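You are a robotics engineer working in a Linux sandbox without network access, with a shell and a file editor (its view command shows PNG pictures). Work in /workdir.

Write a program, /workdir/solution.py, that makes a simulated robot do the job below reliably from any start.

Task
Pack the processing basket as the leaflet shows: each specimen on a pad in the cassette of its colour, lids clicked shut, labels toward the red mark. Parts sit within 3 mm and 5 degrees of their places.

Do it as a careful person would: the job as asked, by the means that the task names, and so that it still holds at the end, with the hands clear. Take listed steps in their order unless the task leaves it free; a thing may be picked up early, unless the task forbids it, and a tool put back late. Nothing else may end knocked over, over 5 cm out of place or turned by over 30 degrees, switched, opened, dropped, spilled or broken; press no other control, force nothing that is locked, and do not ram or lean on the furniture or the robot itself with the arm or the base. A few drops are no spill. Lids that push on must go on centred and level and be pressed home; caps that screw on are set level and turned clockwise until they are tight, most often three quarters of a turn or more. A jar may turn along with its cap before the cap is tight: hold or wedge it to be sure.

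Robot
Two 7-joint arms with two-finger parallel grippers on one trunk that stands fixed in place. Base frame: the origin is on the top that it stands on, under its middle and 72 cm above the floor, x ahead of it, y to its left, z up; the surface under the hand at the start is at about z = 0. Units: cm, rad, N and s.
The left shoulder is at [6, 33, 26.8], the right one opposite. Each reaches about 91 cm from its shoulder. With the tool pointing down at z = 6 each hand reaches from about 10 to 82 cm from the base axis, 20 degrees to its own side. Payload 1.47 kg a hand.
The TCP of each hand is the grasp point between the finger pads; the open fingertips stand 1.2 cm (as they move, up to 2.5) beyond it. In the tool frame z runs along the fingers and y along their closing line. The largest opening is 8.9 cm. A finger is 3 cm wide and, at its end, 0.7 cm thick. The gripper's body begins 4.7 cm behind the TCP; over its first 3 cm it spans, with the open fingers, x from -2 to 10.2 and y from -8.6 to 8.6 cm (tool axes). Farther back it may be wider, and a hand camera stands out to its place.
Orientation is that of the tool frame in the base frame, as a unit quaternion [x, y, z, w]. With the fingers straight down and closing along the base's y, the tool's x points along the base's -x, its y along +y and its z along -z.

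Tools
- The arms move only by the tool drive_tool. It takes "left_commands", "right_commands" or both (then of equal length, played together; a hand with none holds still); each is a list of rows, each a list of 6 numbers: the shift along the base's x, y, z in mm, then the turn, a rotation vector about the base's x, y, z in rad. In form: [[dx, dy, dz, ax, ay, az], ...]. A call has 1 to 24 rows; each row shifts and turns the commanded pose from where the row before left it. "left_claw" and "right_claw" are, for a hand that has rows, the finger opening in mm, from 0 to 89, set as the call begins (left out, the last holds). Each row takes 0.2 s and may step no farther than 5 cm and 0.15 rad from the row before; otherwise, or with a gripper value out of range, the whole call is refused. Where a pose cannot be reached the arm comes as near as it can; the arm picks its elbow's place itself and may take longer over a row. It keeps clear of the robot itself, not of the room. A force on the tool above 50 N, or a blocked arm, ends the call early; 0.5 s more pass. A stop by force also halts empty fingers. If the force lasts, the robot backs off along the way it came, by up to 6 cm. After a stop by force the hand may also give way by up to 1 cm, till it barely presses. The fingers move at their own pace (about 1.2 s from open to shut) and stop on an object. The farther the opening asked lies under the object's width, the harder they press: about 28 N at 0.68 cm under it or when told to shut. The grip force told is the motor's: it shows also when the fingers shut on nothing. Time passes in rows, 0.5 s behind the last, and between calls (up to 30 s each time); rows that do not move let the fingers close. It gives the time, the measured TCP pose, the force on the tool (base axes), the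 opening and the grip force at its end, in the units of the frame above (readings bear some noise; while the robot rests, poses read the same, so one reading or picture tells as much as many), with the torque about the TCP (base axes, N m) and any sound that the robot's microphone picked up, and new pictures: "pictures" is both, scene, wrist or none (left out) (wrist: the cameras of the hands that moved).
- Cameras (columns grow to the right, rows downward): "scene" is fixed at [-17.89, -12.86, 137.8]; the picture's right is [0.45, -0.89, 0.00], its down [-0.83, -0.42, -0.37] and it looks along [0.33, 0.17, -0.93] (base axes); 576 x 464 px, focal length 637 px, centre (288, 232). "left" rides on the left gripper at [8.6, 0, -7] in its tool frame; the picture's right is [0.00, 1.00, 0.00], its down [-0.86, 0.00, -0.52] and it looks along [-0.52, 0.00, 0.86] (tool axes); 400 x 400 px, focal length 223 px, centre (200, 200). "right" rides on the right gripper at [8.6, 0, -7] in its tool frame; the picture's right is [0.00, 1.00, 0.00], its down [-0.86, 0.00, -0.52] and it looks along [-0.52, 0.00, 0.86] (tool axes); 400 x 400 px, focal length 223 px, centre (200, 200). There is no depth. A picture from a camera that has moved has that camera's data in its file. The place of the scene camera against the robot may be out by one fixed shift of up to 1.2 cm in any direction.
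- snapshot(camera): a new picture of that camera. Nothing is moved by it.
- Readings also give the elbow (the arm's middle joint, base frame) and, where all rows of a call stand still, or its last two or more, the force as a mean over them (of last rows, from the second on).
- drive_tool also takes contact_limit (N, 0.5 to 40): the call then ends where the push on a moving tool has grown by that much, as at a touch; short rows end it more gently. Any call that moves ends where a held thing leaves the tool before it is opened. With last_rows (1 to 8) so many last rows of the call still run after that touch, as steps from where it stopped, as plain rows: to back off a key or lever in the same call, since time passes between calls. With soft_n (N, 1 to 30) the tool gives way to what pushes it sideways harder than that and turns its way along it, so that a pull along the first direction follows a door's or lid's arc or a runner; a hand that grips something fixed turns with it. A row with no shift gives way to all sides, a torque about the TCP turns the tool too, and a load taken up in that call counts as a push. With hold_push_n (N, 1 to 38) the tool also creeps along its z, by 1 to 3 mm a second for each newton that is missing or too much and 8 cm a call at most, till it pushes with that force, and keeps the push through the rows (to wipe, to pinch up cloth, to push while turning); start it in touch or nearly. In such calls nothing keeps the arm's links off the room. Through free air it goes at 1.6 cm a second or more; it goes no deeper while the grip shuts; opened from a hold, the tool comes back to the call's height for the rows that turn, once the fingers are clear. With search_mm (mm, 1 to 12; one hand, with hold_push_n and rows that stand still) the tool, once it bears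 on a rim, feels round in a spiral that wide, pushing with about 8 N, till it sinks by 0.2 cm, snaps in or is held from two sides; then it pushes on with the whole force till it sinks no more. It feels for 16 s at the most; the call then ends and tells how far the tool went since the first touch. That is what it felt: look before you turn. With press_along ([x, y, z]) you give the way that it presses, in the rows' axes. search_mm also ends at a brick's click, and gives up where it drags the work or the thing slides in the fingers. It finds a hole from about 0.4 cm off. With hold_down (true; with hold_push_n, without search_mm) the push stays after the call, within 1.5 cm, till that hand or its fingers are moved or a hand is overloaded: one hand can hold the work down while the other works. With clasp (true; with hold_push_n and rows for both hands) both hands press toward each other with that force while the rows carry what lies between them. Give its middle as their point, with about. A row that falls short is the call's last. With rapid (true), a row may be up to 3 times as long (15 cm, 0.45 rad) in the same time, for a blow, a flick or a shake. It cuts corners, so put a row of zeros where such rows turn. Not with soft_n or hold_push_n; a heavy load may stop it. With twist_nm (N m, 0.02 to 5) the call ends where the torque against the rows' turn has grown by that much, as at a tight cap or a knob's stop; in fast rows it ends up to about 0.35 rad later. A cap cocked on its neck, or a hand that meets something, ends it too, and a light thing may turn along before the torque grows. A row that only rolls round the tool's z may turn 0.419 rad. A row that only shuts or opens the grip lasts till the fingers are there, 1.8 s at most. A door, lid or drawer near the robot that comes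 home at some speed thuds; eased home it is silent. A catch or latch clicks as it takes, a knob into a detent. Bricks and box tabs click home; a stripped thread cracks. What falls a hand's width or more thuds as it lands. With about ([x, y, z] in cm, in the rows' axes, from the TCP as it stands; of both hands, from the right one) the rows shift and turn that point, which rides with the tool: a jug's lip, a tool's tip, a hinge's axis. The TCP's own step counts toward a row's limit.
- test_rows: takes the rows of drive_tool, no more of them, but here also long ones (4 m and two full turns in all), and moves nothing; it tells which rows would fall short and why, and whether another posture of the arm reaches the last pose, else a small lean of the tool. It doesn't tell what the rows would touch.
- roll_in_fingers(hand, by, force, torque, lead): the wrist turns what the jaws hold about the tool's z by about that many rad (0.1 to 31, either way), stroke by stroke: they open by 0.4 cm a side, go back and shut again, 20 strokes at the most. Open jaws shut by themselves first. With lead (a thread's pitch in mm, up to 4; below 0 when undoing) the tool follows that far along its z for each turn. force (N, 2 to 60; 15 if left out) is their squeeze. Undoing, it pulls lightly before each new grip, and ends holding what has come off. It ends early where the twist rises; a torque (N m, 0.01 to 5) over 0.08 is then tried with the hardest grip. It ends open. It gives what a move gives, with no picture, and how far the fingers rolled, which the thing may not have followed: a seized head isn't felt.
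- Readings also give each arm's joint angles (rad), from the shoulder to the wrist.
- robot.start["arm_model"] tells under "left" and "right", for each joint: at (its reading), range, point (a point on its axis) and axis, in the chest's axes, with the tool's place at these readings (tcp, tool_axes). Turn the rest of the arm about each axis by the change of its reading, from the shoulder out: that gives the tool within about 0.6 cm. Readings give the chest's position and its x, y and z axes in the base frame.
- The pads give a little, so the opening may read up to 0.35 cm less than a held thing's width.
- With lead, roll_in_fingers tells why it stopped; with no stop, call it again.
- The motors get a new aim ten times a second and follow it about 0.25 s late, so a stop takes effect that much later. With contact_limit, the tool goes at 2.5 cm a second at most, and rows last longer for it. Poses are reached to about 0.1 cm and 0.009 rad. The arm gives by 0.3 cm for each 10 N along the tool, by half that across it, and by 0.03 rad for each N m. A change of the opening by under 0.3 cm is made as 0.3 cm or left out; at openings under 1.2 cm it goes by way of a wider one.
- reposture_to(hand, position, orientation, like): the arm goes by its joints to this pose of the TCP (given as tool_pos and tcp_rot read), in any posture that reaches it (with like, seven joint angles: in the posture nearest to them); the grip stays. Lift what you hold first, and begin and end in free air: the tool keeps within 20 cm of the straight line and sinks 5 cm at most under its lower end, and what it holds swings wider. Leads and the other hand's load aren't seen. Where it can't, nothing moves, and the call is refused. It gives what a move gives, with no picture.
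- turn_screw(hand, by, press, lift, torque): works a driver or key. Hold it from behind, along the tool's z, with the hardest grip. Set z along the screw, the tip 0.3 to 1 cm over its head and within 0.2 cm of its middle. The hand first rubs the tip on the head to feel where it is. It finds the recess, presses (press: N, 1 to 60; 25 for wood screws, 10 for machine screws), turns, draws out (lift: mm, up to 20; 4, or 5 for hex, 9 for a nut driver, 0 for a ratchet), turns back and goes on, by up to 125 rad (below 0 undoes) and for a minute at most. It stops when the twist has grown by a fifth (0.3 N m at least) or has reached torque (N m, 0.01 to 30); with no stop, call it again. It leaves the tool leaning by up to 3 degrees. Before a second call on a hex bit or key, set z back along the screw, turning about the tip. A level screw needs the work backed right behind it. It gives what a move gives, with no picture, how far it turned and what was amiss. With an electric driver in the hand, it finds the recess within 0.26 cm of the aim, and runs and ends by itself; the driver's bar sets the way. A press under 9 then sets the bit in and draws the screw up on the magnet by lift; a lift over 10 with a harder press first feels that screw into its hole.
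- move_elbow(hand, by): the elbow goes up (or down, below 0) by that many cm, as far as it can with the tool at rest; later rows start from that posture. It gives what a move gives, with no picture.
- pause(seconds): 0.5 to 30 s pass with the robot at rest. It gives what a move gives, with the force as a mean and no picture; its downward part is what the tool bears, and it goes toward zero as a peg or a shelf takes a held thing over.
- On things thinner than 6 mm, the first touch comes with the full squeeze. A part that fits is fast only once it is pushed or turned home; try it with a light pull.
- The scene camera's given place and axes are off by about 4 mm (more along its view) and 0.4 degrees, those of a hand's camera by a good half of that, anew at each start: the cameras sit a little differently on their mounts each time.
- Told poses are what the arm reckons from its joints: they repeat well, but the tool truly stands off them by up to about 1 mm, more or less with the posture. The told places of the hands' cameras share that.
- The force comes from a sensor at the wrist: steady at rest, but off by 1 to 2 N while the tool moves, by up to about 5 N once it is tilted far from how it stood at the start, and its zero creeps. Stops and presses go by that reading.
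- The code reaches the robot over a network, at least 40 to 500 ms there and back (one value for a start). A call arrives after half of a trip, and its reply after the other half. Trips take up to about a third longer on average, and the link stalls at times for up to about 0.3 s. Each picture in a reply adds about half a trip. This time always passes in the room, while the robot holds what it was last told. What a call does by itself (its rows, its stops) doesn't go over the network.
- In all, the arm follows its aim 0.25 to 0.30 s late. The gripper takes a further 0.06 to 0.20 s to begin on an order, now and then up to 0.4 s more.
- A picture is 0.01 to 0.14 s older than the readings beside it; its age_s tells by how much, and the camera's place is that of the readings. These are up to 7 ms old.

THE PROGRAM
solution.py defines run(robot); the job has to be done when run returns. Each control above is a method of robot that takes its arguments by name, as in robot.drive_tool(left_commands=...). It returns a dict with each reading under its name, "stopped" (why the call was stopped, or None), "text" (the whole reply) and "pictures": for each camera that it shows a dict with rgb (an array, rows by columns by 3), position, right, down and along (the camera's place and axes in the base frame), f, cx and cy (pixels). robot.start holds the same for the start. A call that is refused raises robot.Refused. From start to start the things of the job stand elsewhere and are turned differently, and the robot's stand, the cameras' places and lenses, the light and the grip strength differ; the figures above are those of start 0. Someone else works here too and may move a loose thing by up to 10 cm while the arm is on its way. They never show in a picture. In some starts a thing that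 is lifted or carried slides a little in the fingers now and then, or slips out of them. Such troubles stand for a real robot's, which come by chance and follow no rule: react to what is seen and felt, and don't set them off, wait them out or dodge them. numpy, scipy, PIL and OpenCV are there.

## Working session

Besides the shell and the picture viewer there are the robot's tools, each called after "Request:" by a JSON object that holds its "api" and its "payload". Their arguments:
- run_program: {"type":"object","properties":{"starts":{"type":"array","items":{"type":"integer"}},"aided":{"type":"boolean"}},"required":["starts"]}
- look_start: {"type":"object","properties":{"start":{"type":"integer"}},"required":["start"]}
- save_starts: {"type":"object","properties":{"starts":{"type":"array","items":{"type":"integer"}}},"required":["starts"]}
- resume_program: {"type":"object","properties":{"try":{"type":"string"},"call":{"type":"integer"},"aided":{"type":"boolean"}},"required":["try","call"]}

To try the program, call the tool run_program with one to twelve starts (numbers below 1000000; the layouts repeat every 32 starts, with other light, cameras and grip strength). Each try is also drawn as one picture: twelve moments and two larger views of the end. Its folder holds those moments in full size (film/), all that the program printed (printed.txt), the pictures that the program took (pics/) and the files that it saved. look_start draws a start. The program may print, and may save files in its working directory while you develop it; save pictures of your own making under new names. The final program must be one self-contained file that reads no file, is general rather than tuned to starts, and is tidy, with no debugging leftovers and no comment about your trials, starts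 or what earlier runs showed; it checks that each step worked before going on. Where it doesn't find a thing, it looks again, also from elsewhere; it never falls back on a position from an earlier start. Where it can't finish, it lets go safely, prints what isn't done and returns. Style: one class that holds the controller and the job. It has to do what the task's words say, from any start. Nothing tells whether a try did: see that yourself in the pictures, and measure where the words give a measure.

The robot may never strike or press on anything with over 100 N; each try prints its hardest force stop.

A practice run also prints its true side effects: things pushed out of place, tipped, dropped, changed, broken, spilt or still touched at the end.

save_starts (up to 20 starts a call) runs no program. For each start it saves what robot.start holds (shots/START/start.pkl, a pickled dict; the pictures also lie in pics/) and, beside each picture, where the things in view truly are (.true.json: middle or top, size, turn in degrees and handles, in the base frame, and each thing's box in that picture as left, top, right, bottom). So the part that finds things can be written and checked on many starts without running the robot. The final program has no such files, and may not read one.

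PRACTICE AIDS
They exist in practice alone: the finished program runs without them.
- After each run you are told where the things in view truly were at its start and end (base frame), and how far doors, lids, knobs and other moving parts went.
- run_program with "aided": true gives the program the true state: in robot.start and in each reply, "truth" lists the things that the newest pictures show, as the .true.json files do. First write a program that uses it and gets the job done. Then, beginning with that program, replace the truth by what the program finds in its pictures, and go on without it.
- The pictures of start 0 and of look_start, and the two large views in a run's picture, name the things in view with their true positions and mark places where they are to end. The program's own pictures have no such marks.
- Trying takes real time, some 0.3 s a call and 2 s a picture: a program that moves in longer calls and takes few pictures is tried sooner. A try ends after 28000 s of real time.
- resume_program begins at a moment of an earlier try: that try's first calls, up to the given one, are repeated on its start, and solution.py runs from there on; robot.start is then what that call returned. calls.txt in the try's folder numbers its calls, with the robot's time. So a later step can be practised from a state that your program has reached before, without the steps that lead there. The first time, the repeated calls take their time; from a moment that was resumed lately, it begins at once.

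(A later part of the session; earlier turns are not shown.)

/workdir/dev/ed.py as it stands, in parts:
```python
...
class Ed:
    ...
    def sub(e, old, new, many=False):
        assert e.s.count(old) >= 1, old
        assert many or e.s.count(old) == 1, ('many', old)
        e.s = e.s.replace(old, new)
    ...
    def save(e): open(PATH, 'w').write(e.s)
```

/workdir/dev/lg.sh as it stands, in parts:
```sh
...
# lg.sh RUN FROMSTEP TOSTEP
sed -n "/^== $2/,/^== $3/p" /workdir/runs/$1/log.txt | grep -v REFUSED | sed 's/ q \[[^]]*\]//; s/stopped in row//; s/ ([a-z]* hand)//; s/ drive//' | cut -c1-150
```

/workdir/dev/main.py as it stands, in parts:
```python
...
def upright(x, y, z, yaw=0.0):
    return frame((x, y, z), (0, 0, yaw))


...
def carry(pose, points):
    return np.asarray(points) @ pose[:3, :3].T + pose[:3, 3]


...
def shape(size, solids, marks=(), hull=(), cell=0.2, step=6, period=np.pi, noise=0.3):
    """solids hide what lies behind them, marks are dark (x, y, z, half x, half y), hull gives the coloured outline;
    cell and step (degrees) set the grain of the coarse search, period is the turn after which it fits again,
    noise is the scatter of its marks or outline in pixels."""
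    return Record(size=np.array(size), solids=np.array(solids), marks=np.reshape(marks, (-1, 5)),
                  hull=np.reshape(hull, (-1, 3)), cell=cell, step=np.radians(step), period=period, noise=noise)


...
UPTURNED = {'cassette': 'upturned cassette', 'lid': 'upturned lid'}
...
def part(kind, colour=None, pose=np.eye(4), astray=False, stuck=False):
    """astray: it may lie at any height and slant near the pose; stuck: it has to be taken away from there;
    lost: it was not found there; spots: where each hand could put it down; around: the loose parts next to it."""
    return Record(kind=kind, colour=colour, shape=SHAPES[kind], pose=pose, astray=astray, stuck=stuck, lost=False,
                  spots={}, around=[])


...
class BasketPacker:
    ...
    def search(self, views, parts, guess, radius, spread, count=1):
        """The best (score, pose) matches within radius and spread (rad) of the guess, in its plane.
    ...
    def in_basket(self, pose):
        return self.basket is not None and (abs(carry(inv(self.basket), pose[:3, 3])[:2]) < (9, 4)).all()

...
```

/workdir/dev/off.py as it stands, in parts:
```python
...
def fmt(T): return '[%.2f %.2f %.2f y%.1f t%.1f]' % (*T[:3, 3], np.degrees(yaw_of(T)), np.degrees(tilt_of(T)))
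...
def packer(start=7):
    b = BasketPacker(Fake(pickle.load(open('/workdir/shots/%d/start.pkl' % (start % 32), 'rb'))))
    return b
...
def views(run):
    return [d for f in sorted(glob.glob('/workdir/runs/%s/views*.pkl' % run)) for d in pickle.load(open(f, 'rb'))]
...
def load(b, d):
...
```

```bash
cd /workdir; grep "^\*" runs/039_start164/log.txt | cut -c1-170 | head -40; echo; sed -n '/^== 14:spec/,$p' runs/039_start164/log.txt | grep -v REFUSED | sed 's/ q \[[^]]*\]//; s/stopped in row//; s/ ([a-z]* hand)//; s/ drive//' | cut -c1-160 | head -90
```

```text
* SETBACK #79 v19 2:cassette the cassette left the fingers
*   v20 examine 2:cassette [22.50 13.84 10.67 y-38.1 t0.4] -> [22.59 13.25 0.86 y-50.9 t9.3]  err [-0.01  0.02  0.1 ] yaw -0.9 tilt 10 13s
*   v21 spots 2:cassette left 8 ['[33.66 6.94 0.00 y-93.0 t0.0]'] 16s
* SETBACK #296 v59 8:lid the lid left the fingers
*   v60 examine 8:lid [19.70 1.09 4.63 y-108.4 t0.4] -> [19.83 1.13 3.34 y-111.1 t0.0]  err [-17.67  22.23   2.24] yaw -19.1 tilt 0 14s
* SETBACK #515 v93 14:specimen the specimen left the fingers
*   v94 examine 14:specimen [31.19 -38.56 10.43 y-68.6 t0.6] -> [30.41 -40.78 0.90 y-92.2 t0.0]  err [0.01 0.02 0.45] yaw -0.2 tilt 0 16s
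* SETBACK #534 v97 14:specimen the specimen left the fingers
*   v104 examine 14:specimen [23.56 -11.79 10.86 y25.6 t1.0] -> False  err [ 6.26 -5.08  8.41] yaw -45.4 tilt 0 47s
* [-0.   -0.04] calls 584 refused 0 views 120 real 2094

== 14:specimen blue #496 t=863.2 real=1826
  v90 detect specimen blue 30 ['[28.39 -44.72 0.90 y-92.2 t0.0]']
  hover #504 14:specimen right (0, 0) cost 0.0 [28.39 -44.72 13.00 y-2.2 t0.0] [-0.5 -0.7  0.   2.9  0.   0.9  2.7] 6s
  v91 inspect 14:specimen True [28.39 -44.83 0.90 y-92.2 t0.0] err [ 0.09 -0.03 -0.05] yaw -0.2 tilt 0 (26/26)
  v92 both [28.35 -44.78 0.78 y-92.2 t0.4] err [ 0.06  0.02 -0.17] yaw -0.2 tilt 0 (50/52)
  #511 right t 895.4 [28.36, -44.75, 3.69] F [0.1, -0.1, -0.2] w 3.8 10.2   
  #514 repos right t 900.4 [31.2, -38.54, 13.22] F [0.2, -0.5, -0.8] w 3.38 0.0 thud stopped: the held thing left the tool 
* SETBACK #515 v93 14:specimen the specimen left the fingers
  v93 detect specimen blue 8.9 ['[30.42 -40.58 0.90 y-92.2 t0.0]']
  v94 both [30.43 -40.84 0.55 y-92.2 t0.0] err [ 0.03 -0.04  0.1 ] yaw -0.2 tilt 0 (52/52)
  v93 detect specimen orange 8.9 []
  v93 detect lid None 10.1 ['[37.09 -31.13 1.10 y-92.2 t0.0]']
  v94 both [37.17 -31.12 0.97 y-92.2 t0.4] err [ -0.34 -10.02  -0.13] yaw -0.2 tilt 0 (65/120)
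  v94 both [37.15 -31.52 0.96 y-92.1 t1.1] err [ -0.36 -10.42  -0.14] yaw -0.1 tilt 0 (53/120)
  v94 both [37.18 -30.72 0.97 y-92.2 t0.4] err [-0.32 -9.62 -0.13] yaw -0.2 tilt 0 (77/120)
  v94 both [37.58 -31.10 0.81 y-92.3 t1.7] err [  0.08 -10.01  -0.29] yaw -0.3 tilt 0 (39/120)
  v94 both [36.92 -31.08 0.81 y-92.2 t1.5] err [-0.58 -9.98 -0.29] yaw -0.2 tilt 0 (38/120)
  v94 both [37.17 -31.12 0.97 y-92.2 t0.5] err [ -0.33 -10.02  -0.13] yaw -0.2 tilt 0 (65/120)
  v94 both [37.20 -30.32 0.97 y-92.2 t0.4] err [-0.3  -9.22 -0.13] yaw -0.2 tilt 0 (89/120)
  v94 both [37.59 -30.70 0.79 y-92.2 t1.8] err [ 0.09 -9.6  -0.31] yaw -0.2 tilt 0 (42/120)
  v94 both [36.95 -30.68 0.80 y-92.2 t1.2] err [-0.55 -9.58 -0.3 ] yaw -0.2 tilt 0 (43/120)
  v94 both [37.18 -30.72 0.97 y-92.2 t0.4] err [-0.32 -9.62 -0.13] yaw -0.2 tilt 0 (77/120)
  v94 both [37.21 -29.92 0.97 y-92.2 t0.4] err [-0.29 -8.82 -0.13] yaw -0.2 tilt 0 (99/120)
  v94 both [37.65 -30.29 0.80 y-92.3 t2.3] err [ 0.14 -9.2  -0.3 ] yaw -0.3 tilt 0 (48/120)
  v94 both [36.98 -30.27 0.80 y-92.2 t1.7] err [-0.52 -9.18 -0.3 ] yaw -0.2 tilt 0 (48/120)
  v94 both [37.20 -30.32 0.97 y-92.2 t0.4] err [-0.3  -9.22 -0.13] yaw -0.2 tilt 0 (88/120)
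  v94 both [37.23 -29.52 0.97 y-92.2 t0.4] err [-0.27 -8.42 -0.13] yaw -0.2 tilt 0 (107/119)
  v94 both [37.65 -29.88 0.79 y-92.2 t2.5] err [ 0.15 -8.8  -0.31] yaw -0.2 tilt 0 (55/119)
  v94 both [37.01 -29.86 0.79 y-92.1 t2.2] err [-0.49 -8.77 -0.31] yaw -0.1 tilt 0 (55/120)
  v93 detect cover None 16.4 []
  around [] 0s
*   v94 examine 14:specimen [31.19 -38.56 10.43 y-68.6 t0.6] -> [30.41 -40.78 0.90 y-92.2 t0.0]  err [0.01 0.02 0.45] yaw -0.2 tilt 0 16s
  #520 right t 913.6 [28.24, -41.95, 16.07] F [0.4, -0.2, -0.5] w 5.02 0.0   
  hover #522 14:specimen right (0, 0) cost 0.0 [30.41 -40.78 13.00 y-2.2 t0.0] [-0.4 -0.6  0.   2.9  0.   0.9  2.8] 16s
  v96 both [30.44 -40.82 0.41 y-92.2 t0.4] err [ 0.04 -0.02 -0.04] yaw -0.2 tilt 0 (51/52)
  #527 right t 929.9 [30.43, -40.8, 3.18] F [0.1, -0.2, 0.1] w 5.02 0.0   8: TOUCH 
  #528 right t 931.2 [30.45, -40.81, 3.18] F [0.3, -0.3, -0.5] w 5.02 0.0   1: TOUCH 
  #530 right t 934.7 [30.45, -40.79, 3.28] F [-0.2, -0.4, 0.0] w 3.84 10.3   
  #533 repos right t 940.6 [23.54, -11.73, 13.74] F [0.1, -0.4, -0.6] w 3.34 0.1  stopped: the held thing left the tool 
* SETBACK #534 v97 14:specimen the specimen left the fingers
*   v104 examine 14:specimen [23.56 -11.79 10.86 y25.6 t1.0] -> False  err [ 6.26 -5.08  8.41] yaw -45.4 tilt 0 47s
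  v105 detect specimen blue 30 []
  v106 detect specimen blue 30 []
  v107 detect specimen blue 30 []
  v108 detect specimen blue 30 []
  v109 detect specimen blue 30 []
  v110 detect specimen blue 30 []
  v111 detect specimen blue 30 []
  v112 detect specimen blue 30 []
  v113 detect specimen blue 30 []
  v114 detect specimen blue 30 []
  v115 detect specimen blue 30 []
  v116 detect specimen blue 30 []
  v117 detect specimen blue 30 []
  v118 detect specimen blue 30 []
  v119 detect specimen blue 30 []
* [-0.   -0.04] calls 584 refused 0 views 120 real 2094
```

```bash
cd /workdir; ls runs/039_start164 runs/039_start164/film | head -40; cat dev/show.py; cat dev/off.py; cat dev/t_seek.py; cat dev/mkresume.py
```

```text
runs/039_start164:
calls.txt
film
film.png
log.txt
pics
printed.txt
solution.py
views000.pkl
views060.pkl

runs/039_start164/film:
00_0s.png
01_37s.png
02_75s.png
03_113s.png
04_168s.png
05_239s.png
06_369s.png
07_508s.png
08_663s.png
09_776s.png
10_909s.png
11_1023s.png
import sys
sys.path.insert(0, '/workdir/dev')
from off import *
run, out, cols, sc = sys.argv[1], sys.argv[2], int(sys.argv[3]), float(sys.argv[4])
V = views(run)
ims = []
for i in sys.argv[5:]:
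    im = cv2.resize(rgb(V[int(i)])[..., ::-1], (int(400 * sc),) * 2, interpolation=cv2.INTER_CUBIC)
    cv2.putText(im, 'v' + i, (5, im.shape[0] - 8), 0, 0.7, (0, 255, 255), 2); ims.append(im)
H, W = ims[0].shape[:2]
o = np.zeros((H * ((len(ims) + cols - 1) // cols), W * cols, 3), np.uint8)
for k, i in enumerate(ims): o[H * (k // cols):H * (k // cols) + H, W * (k % cols):W * (k % cols) + W] = i
cv2.imwrite(out, o)
# offline replay of recorded views
import sys, pickle, time, glob
sys.path.insert(0, '/workdir/dev')
from main import *
import main
np.set_printoptions(precision=2, suppress=True, linewidth=200)
def fmt(T): return '[%.2f %.2f %.2f y%.1f t%.1f]' % (*T[:3, 3], np.degrees(yaw_of(T)), np.degrees(tilt_of(T)))
class Fake:
    Refused = Exception
    def __init__(s, start): s.start = start
    def snapshot(s, camera): return {'pictures': {camera: s.pic}}
def packer(start=7):
    b = BasketPacker(Fake(pickle.load(open('/workdir/shots/%d/start.pkl' % (start % 32), 'rb'))))
    return b
def bench(b):
    b.robot.pic = b.robot.start['pictures']['scene']; b.find_bench()
def views(run):
    return [d for f in sorted(glob.glob('/workdir/runs/%s/views*.pkl' % run)) for d in pickle.load(open(f, 'rb'))]
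def rgb(d):
    im = d['pic']['rgb']
    return im if im.ndim == 3 else cv2.imdecode(im, 1)
def load(b, d):
    b.robot.pic = dict(d['pic'], rgb=rgb(d)); b.state.update(d['state']); b.mount[d['hand']] = d['mount']; b.basket = d['basket']
    b.excess = d.get('excess', dict.fromkeys(HANDS, 0.0))
    b.packed = [part(*p) for p in d['packed']]; b.sightings = [part(*p) for p in d.get('sightings', [])]
    b.held = part(*d['held']) if d['held'] else None
    b.tray_yaw = d.get('tray_yaw', -np.pi / 2)
    if d.get('bench') is not None: b.bench = d['bench']
    if b.held: b.held.hand = d['hand']; b.held.grasp = Record(**d['grasp']) if d.get('grasp') else None
    return b.look(d['hand'])
def draw(b, view, parts, scale=2.5):
    im = cv2.resize(np.clip(view.rgb[..., ::-1] * 1.2, 0, 255).astype('u1'), None, fx=scale, fy=scale, interpolation=cv2.INTER_CUBIC)
    for p in parts:
        for pts, col in ((p.shape.marks[:, :3], (0, 0, 255)), (p.shape.hull, (255, 0, 255))):
            if len(pts):
                w = carry(p.pose, pts)
                for q, ok in zip(b.project(view, w), b.visible(view, w, parts)):
                    cv2.circle(im, tuple(np.round((q + 0.5) * scale - 0.5).astype(int).tolist()), 2, col if ok else (255, 128, 0), -1)
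    return im
from off import *
import re
for run,i in [a.split(':') for a in sys.argv[1:]]:
    i=int(i); V=views(run); b=packer(int(run[9:]))
    for l in open('../runs/%s/log.txt'%run):
        if l.startswith('==') and ':' in l: kind,col=l.split()[1].split(':')[1],l.split()[2]
        if 'v%d examine'%i in l: break
    P=[upright(*map(float,p[:3]),np.radians(float(p[3]))) for p in re.findall(r'\[([-0-9.]+) (\S+) (\S+) y(\S+) t',l)]
    vs=[load(b,V[i-1]),load(b,V[i])]; t=time.time()
    for g in guises(kind,None if col=='None' else col,P[0]):
        f=b.seek(vs,g)
        if f: break
    print(run,i,l.split('->')[1][:50],'| now',g.kind,f and (fmt(f.pose),int(f.count),round(f.share,2)),'%ds'%(time.time()-t),flush=True)
# mkresume.py RUN VIEW NSTEPS [x y z]  -> writes solution.py that goes on from the state of that view; xyz: astray part
import sys, pickle, base64
sys.path.insert(0, '/workdir/dev')
from off import *
run, i, n = sys.argv[1], int(sys.argv[2]), int(sys.argv[3])
V = views(run); d = V[i]
L = lambda ps: [(k, c, p.tolist()) for k, c, p in ps]
st = dict(excess={h: float(x) for h, x in d.get('excess', dict.fromkeys(HANDS, 0)).items()}, mount={h: [v for v in V if v['hand'] == h][-1]['mount'].tolist() for h in HANDS}, basket=d['basket'].tolist(), bench=d['bench'].tolist(),
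          tray_yaw=float(d['tray_yaw']), packed=L(d['packed']), sightings=L(d['sightings']), astray=[float(x) for x in sys.argv[4:7]], n=n)
open('/workdir/solution.py', 'w').write(open('/workdir/dev/main.py').read() + open('/workdir/dev/debug.py').read() + '''
ST = %r
class Resumed(Debug):
    def find_bench(s):
        s.mount = {h: np.array(m) for h, m in ST['mount'].items()}; s.basket = np.array(ST['basket']); s.bench = np.array(ST['bench']); s.tray_yaw = ST['tray_yaw']
        s.packed, s.sightings = ([part(k, c, np.array(p)) for k, c, p in ST[key]] for key in ('packed', 'sightings'))
        s.excess = ST['excess']; s.aim = {h: s.tool(h) for h in HANDS}
        s.first = len(s.packed); s.k = 0
        if ST['astray']: s.sightings.insert(0, part(*LEAFLET[s.first - 1][:2], upright(*ST['astray']), True))
    def find_basket(s): pass
    def install(s, *a):
        s.k += 1
        if s.k >= s.first + ST['n']: raise Setback('enough')
        if s.k >= s.first: super().install(*a)
Debug = Resumed
''' % st)
print('call', d['call'])
```

```bash
cd /workdir; python3 dev/show.py 039_start164 /tmp/a.png 4 0.9 97 98 99 100 101 102 103 104 107 108 109 110; cd dev; python3 -c "
from off import *
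V=views('039_start164')
for i in range(96,120):
    for t in V[i]['truth'] or []:
        if 'inked' in t['name'] and t['centre'][1]>-30 and t['centre'][2]<3: print(i,t)
" | cut -c1-220 | head
```

```text
96 {'name': 'inked specimen', 'centre': [17.3, -6.7, 2.8], 'size': [3.9, 3.9, 0.7], 'yaw': 71.0, 'tilt': 0, 'foot_top_z': [2.5, 3.2]}
96 {'name': 'inked specimen', 'centre': [20.0, 1.2, 2.8], 'size': [3.9, 3.9, 0.7], 'yaw': 78.0, 'tilt': 0, 'foot_top_z': [2.5, 3.2]}
96 {'name': 'inked specimen', 'centre': [28.9, -28.8, 1.3], 'size': [3.9, 3.9, 0.7], 'yaw': -92.0, 'tilt': 0, 'foot_top_z': [0.9, 1.6]}
97 {'name': 'inked specimen', 'centre': [17.3, -6.7, 2.8], 'size': [3.9, 3.9, 0.7], 'yaw': 71.0, 'tilt': 0, 'foot_top_z': [2.5, 3.2]}
97 {'name': 'inked specimen', 'centre': [20.0, 1.2, 2.8], 'size': [3.9, 3.9, 0.7], 'yaw': 78.0, 'tilt': 0, 'foot_top_z': [2.5, 3.2]}
97 {'name': 'inked specimen', 'centre': [28.4, 6.5, 2.0], 'size': [3.9, 3.9, 0.7], 'yaw': -108.0, 'tilt': 90, 'foot_top_z': [-0.6, 4.5]}
97 {'name': 'inked specimen', 'centre': [28.9, -28.8, 1.3], 'size': [3.9, 3.9, 0.7], 'yaw': -92.0, 'tilt': 0, 'foot_top_z': [0.9, 1.6]}
98 {'name': 'inked specimen', 'centre': [17.3, -6.7, 2.8], 'size': [3.9, 3.9, 0.7], 'yaw': 71.0, 'tilt': 0, 'foot_top_z': [2.5, 3.2]}
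98 {'name': 'inked specimen', 'centre': [20.0, 1.2, 2.8], 'size': [3.9, 3.9, 0.7], 'yaw': 78.0, 'tilt': 0, 'foot_top_z': [2.5, 3.2]}
98 {'name': 'inked specimen', 'centre': [28.4, 6.5, 2.0], 'size': [3.9, 3.9, 0.7], 'yaw': -108.0, 'tilt': 90, 'foot_top_z': [-0.6, 4.5]}
```

View /tmp/a.png

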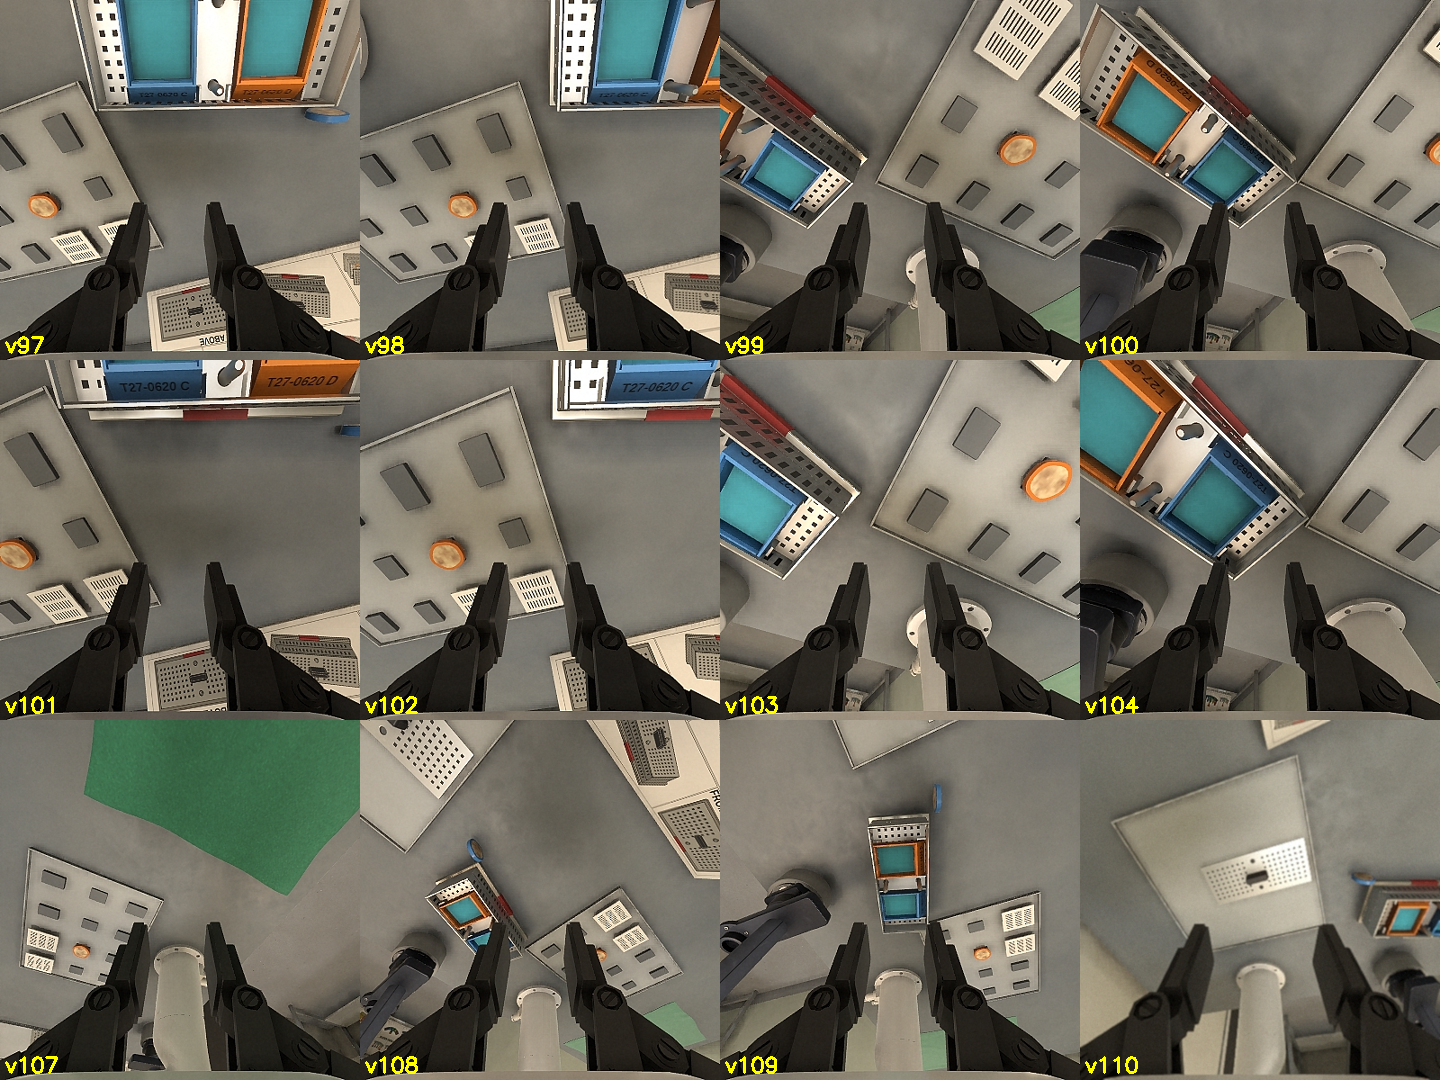

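```bash
cd /workdir; grep "^\*" runs/039_start169/log.txt | cut -c1-170 | head -30; echo; grep -n "50 N\|force on the tool above\|overload\|stopped:" runs/039_start169/log.txt | cut -c1-220 | head; echo; grep "^\*" runs/039_start129/log.txt | cut -c1-170 | head -40; grep -n "gauge\|mount" runs/039_start129/log.txt | head
```

```text
*   close_on failed #75 2:cassette (56/90)
* SETBACK #129 v29 3:pad the pad left the fingers
*   around [('specimen', '[26.54 -26.55 1.00 y-102.0 t0.1]')] 0s
*   v30 examine 3:pad [22.32 -23.32 10.64 y-102.7 t0.0] -> [22.33 -23.77 0.89 y-106.0 t11.5]  err [-0.03  0.02 -0.01] yaw -0.0 tilt 10 35s
*   v31 spots 3:pad right 8 ['[32.00 -17.16 0.00 y-102.0 t0.0]'] 12s
*   close_on failed #152 3:pad (82/88)
*   v35 examine 3:pad [22.28 -23.76 0.85 y-105.9 t9.0] -> [22.59 -23.64 0.86 y-105.2 t10.5]  err [-0.08  0.05  0.06] yaw -0.2 tilt 10 13s
*   v87 spots 12:pad right 8 ['[1.96 -11.02 0.00 y-101.9 t0.0]'] 14s
*   hover #471 12:pad right (0, 0) cost 4.0 [18.75 -41.21 14.75 y168.5 t20.1] [-0.9 -0.9  0.4  2.9  0.2  1.4 -0.5] 56s
*   set aside #490 12:pad [2.13 -11.00 0.70 y-101.9 t0.2] 
*   v95 spots 13:pad right 8 ['[32.00 -17.16 0.00 y-102.2 t0.0]'] 9s
*   refused #528 13:pad False
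*   hover #547 13:pad right (0, 0) cost 4.0 [20.35 -33.37 14.75 y168.5 t20.1] [-0.4 -0.9  0.3  2.9  0.2  1.4 -0.1] 73s
*   set aside #569 13:pad [32.09 -17.16 -0.05 y-102.3 t0.2] 
*   v120 inspect 17:lid False [39.53 -29.64 1.10 y-104.9 t0.0] err [-0.07 -0.24  0.3 ] yaw -6.9 tilt 17 (40/60)
*   v121 inspect 17:lid False [39.53 -29.64 1.10 y-104.9 t0.0] err [-0.07 -0.24  0.3 ] yaw -6.9 tilt 17 (40/60)
*   v123 examine 17:lid [39.53 -29.64 1.10 y-104.9 t0.0] -> [39.78 -29.22 -0.14 y-97.4 t13.9]  err [ 0.25  0.17 -0.95] yaw 0.6 tilt 17 11s
*   v124 spots 17:lid right 8 ['[32.00 -17.16 0.00 y-101.7 t0.0]'] 15s
*   hover #720 17:lid right (0, 0) cost 3.6 [41.32 -29.77 13.24 y172.2 t2.8] [ 0.1 -0.2 -0.   2.6  0.   0.8  0.2] 21s
*   close_on failed #726 17:lid (25/120)
*   v128 examine 17:lid [39.78 -29.22 -0.14 y-97.4 t13.9] -> [39.44 -29.39 0.74 y-97.5 t16.8]  err [-0.07 -0.   -0.07] yaw 0.5 tilt 17 13s
*   close_on failed #743 17:lid (120/120)
*   v132 examine 17:lid [39.40 -29.35 0.76 y-97.5 t17.6] -> [39.48 -29.35 0.76 y-97.6 t16.9]  err [-0.04  0.03 -0.05] yaw 0.4 tilt 17 15s
* [-0.    0.04] calls 818 refused 1 views 144 real 2625

12:  #17 drive right t 35.8 [20.28, 0.32, 4.19] F [0.4, 0.2, 0.5] w 0.0 0.0 q [ 1.1  0.   0.   2.6 -0.   0.5 -1.7]  stopped in row 9 (right hand): the force on the tool passed its limit at 50 N (the readings are from aft
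100:  #151 drive right t 252.6 [22.71, -23.85, 3.52] F [-0.1, -1.4, 3.9] w 4.03 0.7 q [ 0.4 -0.5  0.1  3.1  0.2  0.6  0.6]  stopped in row 1 (right hand): the force on the tool passed its limit at 50 N (the readings are 

*   close_on failed #112 3:pad (88/88)
*   close_on failed #149 4:pad (88/88)
* SETBACK #223 v47 6:specimen the specimen left the fingers
*   v48 examine 6:specimen [21.05 2.40 6.04 y-28.4 t0.1] -> [21.15 2.62 2.72 y-84.8 t0.0]  err [-0.15 -0.18  0.27] yaw -57.8 tilt 0 8s
*   slide #232 6:specimen [-0.06 0.22 0.27 y-0.0 t0.1] [ 0.12  0.2  -0.02  0.    0.  ]
*   close_on failed #255 7:lid (120/120)
* SETBACK #268 v56 7:lid the lid left the fingers
*   v59 examine 7:lid [11.44 1.94 10.73 y151.6 t0.3] -> [8.59 -3.21 0.00 y-35.8 t0.0] UPTURNED  140s
*   v60 spots 7:lid left 8 ['[32.28 -4.83 0.00 y-84.8 t0.0]'] 55s
*   v61 spots 7:lid right 8 ['[33.40 -2.06 0.00 y-39.8 t0.0]'] 27s
*   hover #449 7:lid left (1, 0) cost 4.5 [8.59 -3.21 13.00 y144.2 t0.0] [ 1.5 -0.2  0.   2.6  0.   0.8  0.9] 648s
*   set aside #478 7:lid [33.43 -2.15 1.57 y-39.9 t0.1] ASTRAY
*   v65 examine 7:lid [33.43 -2.15 1.57 y-39.9 t0.1] -> [32.99 -2.03 0.00 y-38.2 t0.0]  err [-0.11 -0.23  0.  ] yaw -0.2 tilt 0 12s
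*   close_on failed #532 8:lid (114/120)
*   lower 9:tier True 15 [0.02 0.07 0.06]
*   v93 hold 11:cassette [-0.17 0.01 0.79 y-0.1 t6.7] err [-0.03 -0.01  0.15] yaw -0.2 tilt 6 (40/40)
*   v94 hold 11:cassette [-0.16 -0.00 0.77 y-0.1 t6.5] err [-0.02  0.02  0.08] yaw -0.3 tilt 0 (40/40)
*   close_on failed #698 12:pad (88/88)
*   close_on failed #735 13:pad (88/88)
*   close_on failed #805 15:specimen (52/52)
*   close_on failed #843 16:lid (120/120)
*   close_on failed #890 17:lid (120/120)
*   lower 18:cover True 9 [ 0.02 -0.06 -0.06]
* [-0.02  0.  ] calls 959 refused 0 views 144 real 3178
10:  mount right True [ 0.1   0.31 -0.9 ] [-0.51  1.3   0.38] [23.77 1.94 0.00 y-29.4 t0.0] err [-0.13 -0.16 -0.05] yaw 0.6 tilt 0
13:  gauge right 0.0 [ 0.1   0.31 -0.9 ]
18:  mount left True [0.04 0.04 0.2 ] [-0.77  2.01  1.05] [17.23 4.07 0.00 y-28.5 t0.0] err [ 0.03 -0.03 -0.05] yaw 0.5 tilt 0
23:  gauge left -0.022 [0.04 0.05 0.18]
```

```bash
cd /workdir; for r in 02 03; do for d in runs/${r}*; do [ -f $d/log.txt ] && grep -h -A3 "left the fingers" $d/log.txt >/dev/null; done; done; cat runs/0[23]*/log.txt 2>/dev/null | grep "SETBACK" | grep "left the fingers" | awk '{print $7}' | sort | uniq -c; ls -d runs/0[23]* | wc -l; cat runs/0[23]*/log.txt 2>/dev/null | grep "examine" | grep -c "False"; grep -H "examine" runs/03*/log.txt | grep False | cut -c1-150 | head -20
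```

```text
      7 cassette
      1 cover
     29 lid
     45 pad
      5 specimen
      4 tier
      1 upturned
116
17
runs/030_start100/log.txt:*   v62 examine 8:lid [17.14 -6.75 3.04 y-108.5 t0.0] -> False   369s
runs/030_start100/log.txt:*   v70 examine 8:lid [17.14 -6.75 3.04 y-108.5 t0.0] -> False   378s
runs/030_start100/log.txt:*   v78 examine 8:lid [17.14 -6.75 3.04 y-108.5 t0.0] -> False   357s
runs/030_start100/log.txt:*   v86 examine 8:lid [17.14 -6.75 3.04 y-108.5 t0.0] -> False   391s
runs/030_start100/log.txt:*   v94 examine 8:lid [17.14 -6.75 3.04 y-108.5 t0.0] -> False   377s
runs/030_start121/log.txt:*   v141 examine 18:cover [42.65 56.81 -0.28 y-124.7 t0.2] -> False  err [31.35 -2.08 71.72] yaw 19.3 tilt 0 168s
runs/039_start164/log.txt:*   v104 examine 14:specimen [23.56 -11.79 10.86 y25.6 t1.0] -> False  err [ 6.26 -5.08  8.41] yaw -45.4 tilt 0 47s
```

```bash
cd /workdir; f() { sed 's/ q \[[^]]*\]//; s/stopped in row//; s/ ([a-z]* hand)//; s/ drive//' | cut -c1-200; }; head -24 runs/039_start169/log.txt | f; sed -n 90,106p runs/039_start169/log.txt | f; echo; head -24 runs/039_start129/log.txt | f; grep -B9 -A1 "close_on failed #112" runs/039_start129/log.txt | f
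```

```text
  v0 detect pad teal 60 ['[13.78 -48.77 1.10 y78.0 t0.0]', '[15.24 -40.91 1.10 y78.0 t0.0]', '[16.97 -33.25 1.10 y84.0 t0.0]']
  v0 detect cassette yellow 60 ['[44.38 28.89 0.40 y-84.0 t0.0]']
  v0 detect cassette blue 60 ['[29.50 29.06 0.40 y-12.0 t0.0]']
  v0 detect cassette orange 60 ['[26.17 19.13 0.40 y78.0 t0.0]']
  v1 detect basket None 30 ['[18.59 -4.98 -0.32 y74.4 t0.9]']
  v2 basket True [18.85 -4.79 -0.32 y74.6 t0.2] err [ 0.05  0.22 -0.37] yaw -0.4 tilt 0 (207/207)
  v3 basket True [18.60 -4.95 -0.32 y74.5 t0.1] err [-0.19  0.05 -0.37] yaw -0.5 tilt 0 (207/207)
  v4 basket True [18.72 -5.23 -0.34 y74.5 t0.0] err [-0.08 -0.24 -0.39] yaw -0.5 tilt 0 (206/206)
  v5 basket True [19.00 -5.08 -0.33 y74.6 t0.1] err [ 0.2  -0.09 -0.38] yaw -0.4 tilt 0 (207/207)
  mount right True [ 0.15  0.01 -0.37] [-0.29 -0.61 -1.01] [18.79 -5.01 0.00 y74.6 t0.0] err [-0.01 -0.01 -0.05] yaw -0.4 tilt 0
  #13 right t 27.6 [18.56, -5.02, 13.03] F [0.7, -0.1, -0.1] w 0.0 20.1   
  #17 right t 35.8 [20.28, 0.32, 4.19] F [0.4, 0.2, 0.5] w 0.0 0.0   9: the force on the tool passed its limit at 50 N (the readings are from after the stop) 
  #18 right t 36.9 [20.27, 0.31, 4.19] F [0.3, -0.3, 0.7] w 0.0 0.1   2: TOUCH 
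  #20 right t 40.4 [20.25, 0.25, 12.97] F [0.5, -0.1, 0.1] w 8.88 0.0   
  gauge right 0.038 [ 0.15 -0.   -0.34]
  v6 basket True [18.82 -5.05 -0.05 y74.7 t0.1] err [ 0.03 -0.04 -0.1 ] yaw -0.3 tilt 0 (218/218)
  v7 basket True [18.90 -4.90 -0.04 y74.7 t0.1] err [ 0.1   0.1  -0.09] yaw -0.3 tilt 0 (208/208)
  v8 basket True [18.79 -4.86 -0.02 y74.8 t0.1] err [-0.01  0.14 -0.07] yaw -0.2 tilt 0 (218/218)
  v9 basket True [18.71 -4.98 -0.03 y74.7 t0.1] err [-0.09  0.01 -0.08] yaw -0.3 tilt 0 (208/208)
  mount left True [ 0.04 -0.05 -0.07] [-0.68  1.47  0.74] [18.81 -4.95 0.00 y74.7 t0.0] err [ 0.01  0.05 -0.05] yaw -0.3 tilt 0
  #30 left t 59.0 [18.8, -5.03, 12.97] F [0.0, 0.0, -0.2] w 0.0 22.3   
  #34 left t 68.0 [20.25, 0.34, 4.23] F [0.0, 0.2, 0.3] w 0.0 22.9   8: TOUCH 
  #35 left t 69.1 [20.24, 0.35, 4.23] F [-0.1, 0.1, 0.2] w 0.0 22.8   2: TOUCH 
  #37 left t 72.6 [20.22, 0.4, 13.02] F [-0.1, 0.3, -0.2] w 8.85 0.3   
  v29 detect specimen blue 8.9 []
  v29 detect specimen orange 8.9 []
  v29 detect cover None 16.4 []
*   around [('specimen', '[26.54 -26.55 1.00 y-102.0 t0.1]')] 0s
*   v30 examine 3:pad [22.32 -23.32 10.64 y-102.7 t0.0] -> [22.33 -23.77 0.89 y-106.0 t11.5]  err [-0.03  0.02 -0.01] yaw -0.0 tilt 10 35s
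  #141 right t 238.6 [46.08, -20.62, 23.95] F [0.1, 0.0, 0.5] w 8.88 0.2   
*   v31 spots 3:pad right 8 ['[32.00 -17.16 0.00 y-102.0 t0.0]'] 12s
  #143 right t 240.5 [46.08, -20.62, 23.95] F [-0.1, 0.3, 0.6] w 5.4 0.0   
  hover #145 3:pad right (0, 0) cost 0.0 [24.95 -24.32 14.01 y164.1 t11.5] [ 0.3 -0.7  0.   2.9  0.1  1.1  0.5] 19s
  v33 both [22.28 -23.76 0.85 y-105.9 t9.0] err [-0.09  0.04 -0.05] yaw 0.1 tilt 10 (82/88)
  #151 right t 252.6 [22.71, -23.85, 3.52] F [-0.1, -1.4, 3.9] w 4.03 0.7   1: the force on the tool passed its limit at 50 N (the readings are from after the stop) 
  #152 right t 253.8 [22.71, -23.85, 3.42] F [0.0, 0.2, 0.7] w 5.43 0.1   
*   close_on failed #152 3:pad (82/88)
  v35 both [17.21 -32.69 1.04 y-102.2 t1.9] err [-0.09  0.01 -0.06] yaw -0.2 tilt 0 (88/88)
  v34 detect pad teal 9.7 ['[17.22 -32.53 1.10 y-96.0 t0.0]', '[22.63 -23.45 1.10 y-102.0 t0.0]']
  v35 both [17.21 -32.69 1.04 y-102.2 t1.8] err [-0.09  0.01 -0.06] yaw -0.2 tilt 0 (88/88)
  v35 both [22.59 -23.64 0.85 y-105.2 t10.4] err [-0.08  0.05  0.04] yaw -0.2 tilt 10 (88/88)

  v0 detect pad teal 60 ['[26.53 -15.62 1.10 y-84.0 t0.0]', '[29.04 -39.48 1.10 y-84.0 t0.0]', '[27.37 -23.57 1.10 y-84.0 t0.0]', '[28.20 -31.53 1.10 y-84.0 t0.0]']
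  v0 detect cassette yellow 60 ['[31.36 41.80 0.40 y-84.0 t0.0]']
  v0 detect cassette blue 60 ['[21.08 40.12 0.40 y-84.0 t0.0]']
  v0 detect cassette orange 60 ['[22.26 30.79 0.40 y-84.0 t0.0]']
  v1 detect basket None 30 ['[24.05 2.11 -0.03 y-29.8 t0.2]', '[38.90 22.33 -0.72 y6.2 t0.4]', '[43.85 28.67 -0.86 y-83.7 t0.2]']
  v2 basket True [23.83 2.14 -0.95 y-29.4 t0.1] err [-0.07  0.05 -1.  ] yaw 0.6 tilt 0 (207/207)
  v3 basket True [23.54 2.03 -0.94 y-29.5 t0.1] err [-0.36 -0.06 -0.99] yaw 0.5 tilt 0 (207/207)
  v4 basket True [23.71 1.71 -0.90 y-29.4 t0.1] err [-0.19 -0.38 -0.95] yaw 0.6 tilt 0 (207/207)
  v5 basket True [24.00 1.88 -0.93 y-29.4 t0.2] err [ 0.1  -0.21 -0.98] yaw 0.6 tilt 0 (207/207)
  mount right True [ 0.1   0.31 -0.9 ] [-0.51  1.3   0.38] [23.77 1.94 0.00 y-29.4 t0.0] err [-0.13 -0.16 -0.05] yaw 0.6 tilt 0
  #14 right t 29.5 [24.08, 2.12, 13.01] F [-0.2, -0.7, 0.2] w 0.0 20.1   
  #25 right t 59.7 [28.53, -0.74, 13.15] F [0.1, -0.2, 0.1] w 8.88 0.0   
  gauge right 0.0 [ 0.1   0.31 -0.9 ]
  v6 basket True [17.07 4.01 0.15 y-28.5 t0.1] err [-0.12 -0.09  0.1 ] yaw 0.5 tilt 0 (155/155)
  v7 basket True [17.25 3.91 0.10 y-28.5 t0.0] err [ 0.04 -0.19  0.05] yaw 0.5 tilt 0 (199/199)
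  v8 basket True [17.38 4.13 0.09 y-28.6 t0.1] err [0.19 0.03 0.04] yaw 0.4 tilt 0 (179/179)
  v9 basket True [17.19 4.24 0.16 y-28.6 t0.2] err [0.   0.13 0.11] yaw 0.4 tilt 0 (190/190)
  mount left True [0.04 0.04 0.2 ] [-0.77  2.01  1.05] [17.23 4.07 0.00 y-28.5 t0.0] err [ 0.03 -0.03 -0.05] yaw 0.5 tilt 0
  #35 left t 79.4 [23.79, 1.97, 12.99] F [0.3, 0.0, 0.0] w 0.0 17.6   
  #39 left t 86.9 [22.07, 1.41, 4.25] F [0.0, -0.2, 0.8] w 0.0 17.6   9: TOUCH 
  #40 left t 87.9 [22.07, 1.41, 4.25] F [0.1, -0.4, 0.6] w 0.0 17.7   2: TOUCH 
  #42 left t 91.3 [22.08, 1.52, 13.02] F [0.2, 0.2, -0.2] w 8.88 0.0   
  gauge left -0.022 [0.04 0.05 0.18]
== 1:cassette yellow #42 t=91.3 real=173
  TRUE 2:cassette [0.11 0.04 0.05 1.   0.  ]
== 3:pad teal #99 t=169.4 real=335
  v22 detect pad teal 30 ['[29.16 -39.52 1.10 y-79.3 t0.0]', '[26.39 -15.68 1.10 y-85.3 t0.0]', '[28.29 -31.58 1.10 y-85.3 t0.0]', '[27.24 -23.64 1.10 y-85.3 t0.0]']
  #103 right t 177.9 [44.59, -25.26, 28.0] F [0.4, -0.3, 0.6] w 5.4 0.1   
  hover #105 3:pad right (0, 0) cost 0.0 [29.16 -39.52 13.00 y-169.3 t0.0] [-0.3 -0.7 -0.   2.9 -0.   0.9 -0.5] 7s
  v23 inspect 3:pad True [29.12 -39.34 1.10 y-83.5 t0.0] err [-0.28 -0.04  0.  ] yaw 0.5 tilt 0 (44/44)
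  v24 both [29.12 -39.28 1.09 y-83.4 t0.6] err [-0.28  0.02 -0.02] yaw 0.6 tilt 0 (88/88)
  #111 right t 187.9 [29.17, -39.3, 3.66] F [0.0, -0.1, 1.4] w 3.92 0.1   
  #112 right t 189.2 [29.16, -39.29, 3.66] F [0.1, -0.1, 0.6] w 5.4 0.0   
*   close_on failed #112 3:pad (88/88)
  hover #115 3:pad right (0, 0) cost 0.0 [29.12 -39.28 13.00 y-173.4 t0.0] [-0.3 -0.7 -0.   2.9 -0.   0.9 -0.4] 4s
```

```bash
cd /workdir; sed -n 12,22p runs/039_start169/calls.txt | cut -c1-330; grep -H "mount" runs/039*/log.txt | cut -c1-140
```

```text
12 25.2 s snapshot
13 27.6 s drive_tool
14 29.3 s reposture_to
15 29.4 s test_rows
16 33.5 s drive_tool
17 35.8 s drive_tool
18 36.9 s drive_tool
19 38.4 s drive_tool
20 40.4 s drive_tool
21 43.2 s reposture_to
22 46.7 s reposture_to
runs/039_start121/log.txt:  mount right True [-0.01 -0.36 -0.12] [2.4  0.93 0.61] [50.15 21.33 0.00 y67.5 t0.0] err [-0.05  0.03 -0.05] yaw 
runs/039_start121/log.txt:  mount left True [0.2  0.01 0.24] [ 0.23  0.73 -0.35] [50.02 21.37 0.00 y-112.8 t0.0] err [-0.18  0.07 -0.05] yaw
runs/039_start129/log.txt:  mount right True [ 0.1   0.31 -0.9 ] [-0.51  1.3   0.38] [23.77 1.94 0.00 y-29.4 t0.0] err [-0.13 -0.16 -0.05] y
runs/039_start129/log.txt:  mount left True [0.04 0.04 0.2 ] [-0.77  2.01  1.05] [17.23 4.07 0.00 y-28.5 t0.0] err [ 0.03 -0.03 -0.05] yaw 0
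runs/039_start160/log.txt:  mount right True [-0.15  0.02  0.24] [ 0.63 -1.71 -0.44] [27.53 13.23 0.00 y77.4 t0.0] err [ 0.03  0.03 -0.05] y
runs/039_start160/log.txt:  mount left True [ 0.02 -0.07 -0.4 ] [ 1.77 -1.26 -0.84] [27.51 13.22 0.00 y-102.6 t0.0] err [ 0.01  0.02 -0.05] 
runs/039_start162/log.txt:  mount right True [ 0.22 -0.25 -0.1 ] [ 1.35  0.63 -0.47] [24.74 6.99 0.00 y-19.5 t0.0] err [ 0.04 -0.01 -0.05] y
runs/039_start162/log.txt:  mount left True [ 0.12  0.01 -0.25] [1.72 3.12 1.37] [24.66 7.06 0.00 y-19.6 t0.0] err [-0.04  0.06 -0.05] yaw 0
runs/039_start163/log.txt:  mount right True [ 0.23 -0.13 -0.25] [-1.32  0.79 -0.46] [24.77 14.89 0.00 y39.2 t0.0] err [-0.03 -0.01 -0.05] y
runs/039_start163/log.txt:  mount left True [-0.01 -0.11 -0.33] [2.16 0.35 0.27] [24.72 14.96 0.00 y-140.7 t0.0] err [-0.08  0.06 -0.05] yaw
runs/039_start164/log.txt:  mount right True [ 0.15 -0.13  0.33] [0.18 2.55 0.96] [19.07 -2.95 0.00 y71.5 t0.0] err [-0.03  0.05 -0.05] yaw 
runs/039_start164/log.txt:  mount left True [-0.09  0.08  0.69] [-1.09 -0.91 -0.18] [19.12 -3.00 0.00 y71.3 t0.0] err [ 0.02 -0.   -0.05] ya
runs/039_start165/log.txt:  mount right True [ 0.18 -0.21 -0.39] [ 1.76 -1.08 -1.4 ] [36.23 11.98 0.00 y75.0 t0.0] err [ 0.13  0.08 -0.05] y
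runs/039_start165/log.txt:  mount left True [ 0.03 -0.17 -0.35] [-1.58 -1.6  -1.09] [36.15 11.90 0.00 y-104.7 t0.0] err [ 0.05  0.   -0.05] 
runs/039_start166/log.txt:  mount right True [ 0.13  0.13 -0.12] [0.31 1.57 0.42] [32.26 -2.29 0.00 y24.2 t0.0] err [-0.04  0.01 -0.05] yaw 
runs/039_start166/log.txt:  mount left True [-0.02  0.09 -0.32] [-0.49 -0.32 -0.12] [32.25 -2.32 0.00 y-155.6 t0.0] err [-0.05 -0.02 -0.05] 
runs/039_start167/log.txt:  mount right True [ 0.12 -0.02 -0.5 ] [0.4  1.2  0.27] [23.48 6.53 0.00 y75.5 t0.0] err [-0.12 -0.07 -0.05] yaw 0
runs/039_start167/log.txt:  mount left True [-0.06  0.09  0.01] [-0.51  0.91  0.82] [23.60 6.60 0.00 y-104.8 t0.0] err [ 0.   -0.   -0.05] y
runs/039_start168/log.txt:  mount right True [-0.21 -0.16 -0.52] [-1.54 -2.69 -0.78] [25.94 3.32 0.00 y-38.9 t0.0] err [ 0.04 -0.08 -0.05] y
runs/039_start168/log.txt:  mount left True [-0.   -0.23  0.05] [3.22 2.78 1.68] [25.86 3.33 0.00 y141.4 t0.0] err [-0.04 -0.07 -0.05] yaw 0
runs/039_start169/log.txt:  mount right True [ 0.15  0.01 -0.37] [-0.29 -0.61 -1.01] [18.79 -5.01 0.00 y74.6 t0.0] err [-0.01 -0.01 -0.05] y
runs/039_start169/log.txt:  mount left True [ 0.04 -0.05 -0.07] [-0.68  1.47  0.74] [18.81 -4.95 0.00 y74.7 t0.0] err [ 0.01  0.05 -0.05] ya
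runs/039_start172/log.txt:  mount right True [-0.03 -0.12 -0.24] [-0.37  0.18  0.23] [23.79 -5.58 0.00 y8.0 t0.0] err [-0.01 -0.08 -0.05] ya
runs/039_start172/log.txt:  mount left True [-0.09 -0.08  0.25] [-0.54 -1.75 -0.69] [23.79 -5.50 0.00 y8.1 t0.0] err [-0.01  0.   -0.05] yaw
```

```bash
cd /workdir; cat runs/0*/log.txt 2>/dev/null | grep -o "passed its limit at [0-9]* N" | sort | uniq -c; cat dev/ed.py; cd dev; cat > /tmp/e.py <<'EOF'
from ed import Ed
e = Ed()
e.sub("""CASSETTE_SIDE = ((3.75, 0), (3.75, 1.7), (-2.45, 1.7), (-3.75, 0.35), (-3.75, 0))
""", """CASSETTE_SIDE = ((3.75, 0), (3.75, 1.7), (-2.45, 1.7), (-3.75, 0.35), (-3.75, 0))
RIM = [(1.87 * np.cos(a), 1.87 * np.sin(a)) for a in np.arange(24) * np.pi / 12]
""")
e.sub("""                      hull=[(1.87 * np.cos(a), 1.87 * np.sin(a), z) for a in np.arange(24) * np.pi / 12
                            for z in (0, 0.7)], step=360, period=2 * np.pi, noise=1.5),
""", """                      hull=[(x, y, z) for x, y in RIM for z in (0, 0.7)], step=360, period=2 * np.pi, noise=1.5),
    'standing specimen': shape((0.7, 3.8, 3.8), [(-0.35, 0.35, -1.7, 1.7, 0, 3.8)],
                               hull=[(x, y, z + 1.9) for y, z in RIM for x in (-0.35, 0.35)], noise=0.8),
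""")
e.sub("""UPTURNED = {'cassette': 'upturned cassette', 'lid': 'upturned lid'}
""", """UPTURNED = {'cassette': 'upturned cassette', 'lid': 'upturned lid'}
TUMBLED = {**UPTURNED, 'specimen': 'standing specimen'}
""")
e.sub("""                           rests=(0, 0.4, 1.1), press=0.3),
}""", """                           rests=(0, 0.4, 1.1), press=0.3),
    'standing specimen': Record(across=np.pi / 2, width=0.7, length=3.8, tips=1.5, room=1.6, squeeze=0.35,
                                rests=(0, 0.4), press=3.8),
}""")
e.sub('''    """The part right way up and, if it then looks different, upside down."""
    return [part(kind, colour, pose)] + ([part(UPTURNED[kind], colour or 'white', pose)] if kind in UPTURNED else [])''',
'''    """The part right way up and, if it may look different after a fall, like that."""
    return [part(kind, colour, pose)] + ([part(TUMBLED[kind], colour or 'white', pose)] if kind in TUMBLED else [])''')
e.sub("inside.sum() * cell ** 2 > 3:", "inside.sum() * cell ** 2 > 2:")
e.sub("int(radius / cell), 0.8 * base.size[:2].min()", "int(radius / cell), max(3, 0.8 * base.size[:2].min())")
e.sub("""        if item.kind in UPTURNED.values():
            return False
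        offset""", """        if item.kind in TUMBLED.values():
            return False
        offset""")
e.save()
EOF
python3 /tmp/e.py 2>&1 || PYTHONPATH=. python3 /tmp/e.py
cat > /tmp/t.py <<'EOF'
from off import *
V=views('039_start164'); b=packer(164)
m=part('standing specimen','blue')
for i in [97]+list(range(105,120)):
    v=load(b,V[i]); c=carry(v.tool,(-4,0,0))[:2]
    ms=b.search([v],[m],upright(*c,0.4,b.tray_yaw),30,np.pi/2,8)
    print(i,v.eye[:3,3],[('%.2f'%s,fmt(p)[:-6],'B'*int(b.in_basket(p))) for s,p in ms if s>0.3])
EOF
PYTHONPATH=. python3 /tmp/t.py
```

```text
      6 passed its limit at 50 N
      1 passed its limit at 64 N
import re
PATH = '/workdir/dev/main.py'
class Ed:
    def __init__(e): e.s = open(PATH).read()
    def sub(e, old, new, many=False):
        assert e.s.count(old) >= 1, old
        assert many or e.s.count(old) == 1, ('many', old)
        e.s = e.s.replace(old, new)
    def method(e, name, new):
        m = re.search(r'(    @staticmethod\n)?    def %s\(.*?(?=\n(    @staticmethod\n    def |    def |    # -----|\ndef ))' % name, e.s, re.S)
        assert m, name
        e.s = e.s[:m.start()] + new.strip('\n') + ('\n' if new.strip() else '') + e.s[m.end() + (0 if new.strip() else 1):]
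    def save(e): open(PATH, 'w').write(e.s)
Traceback (most recent call last):
  File "/tmp/e.py", line 1, in <module>
    from ed import Ed
ModuleNotFoundError: No module named 'ed'Traceback (most recent call last):
  File "/tmp/t.py", line 1, in <module>
    from off import *
  File "/workdir/dev/off.py", line 4, in <module>
    from main import *
  File "/workdir/dev/main.py", line 9, in <module>
    import cv2
ModuleNotFoundError: No module named 'cv2'
```

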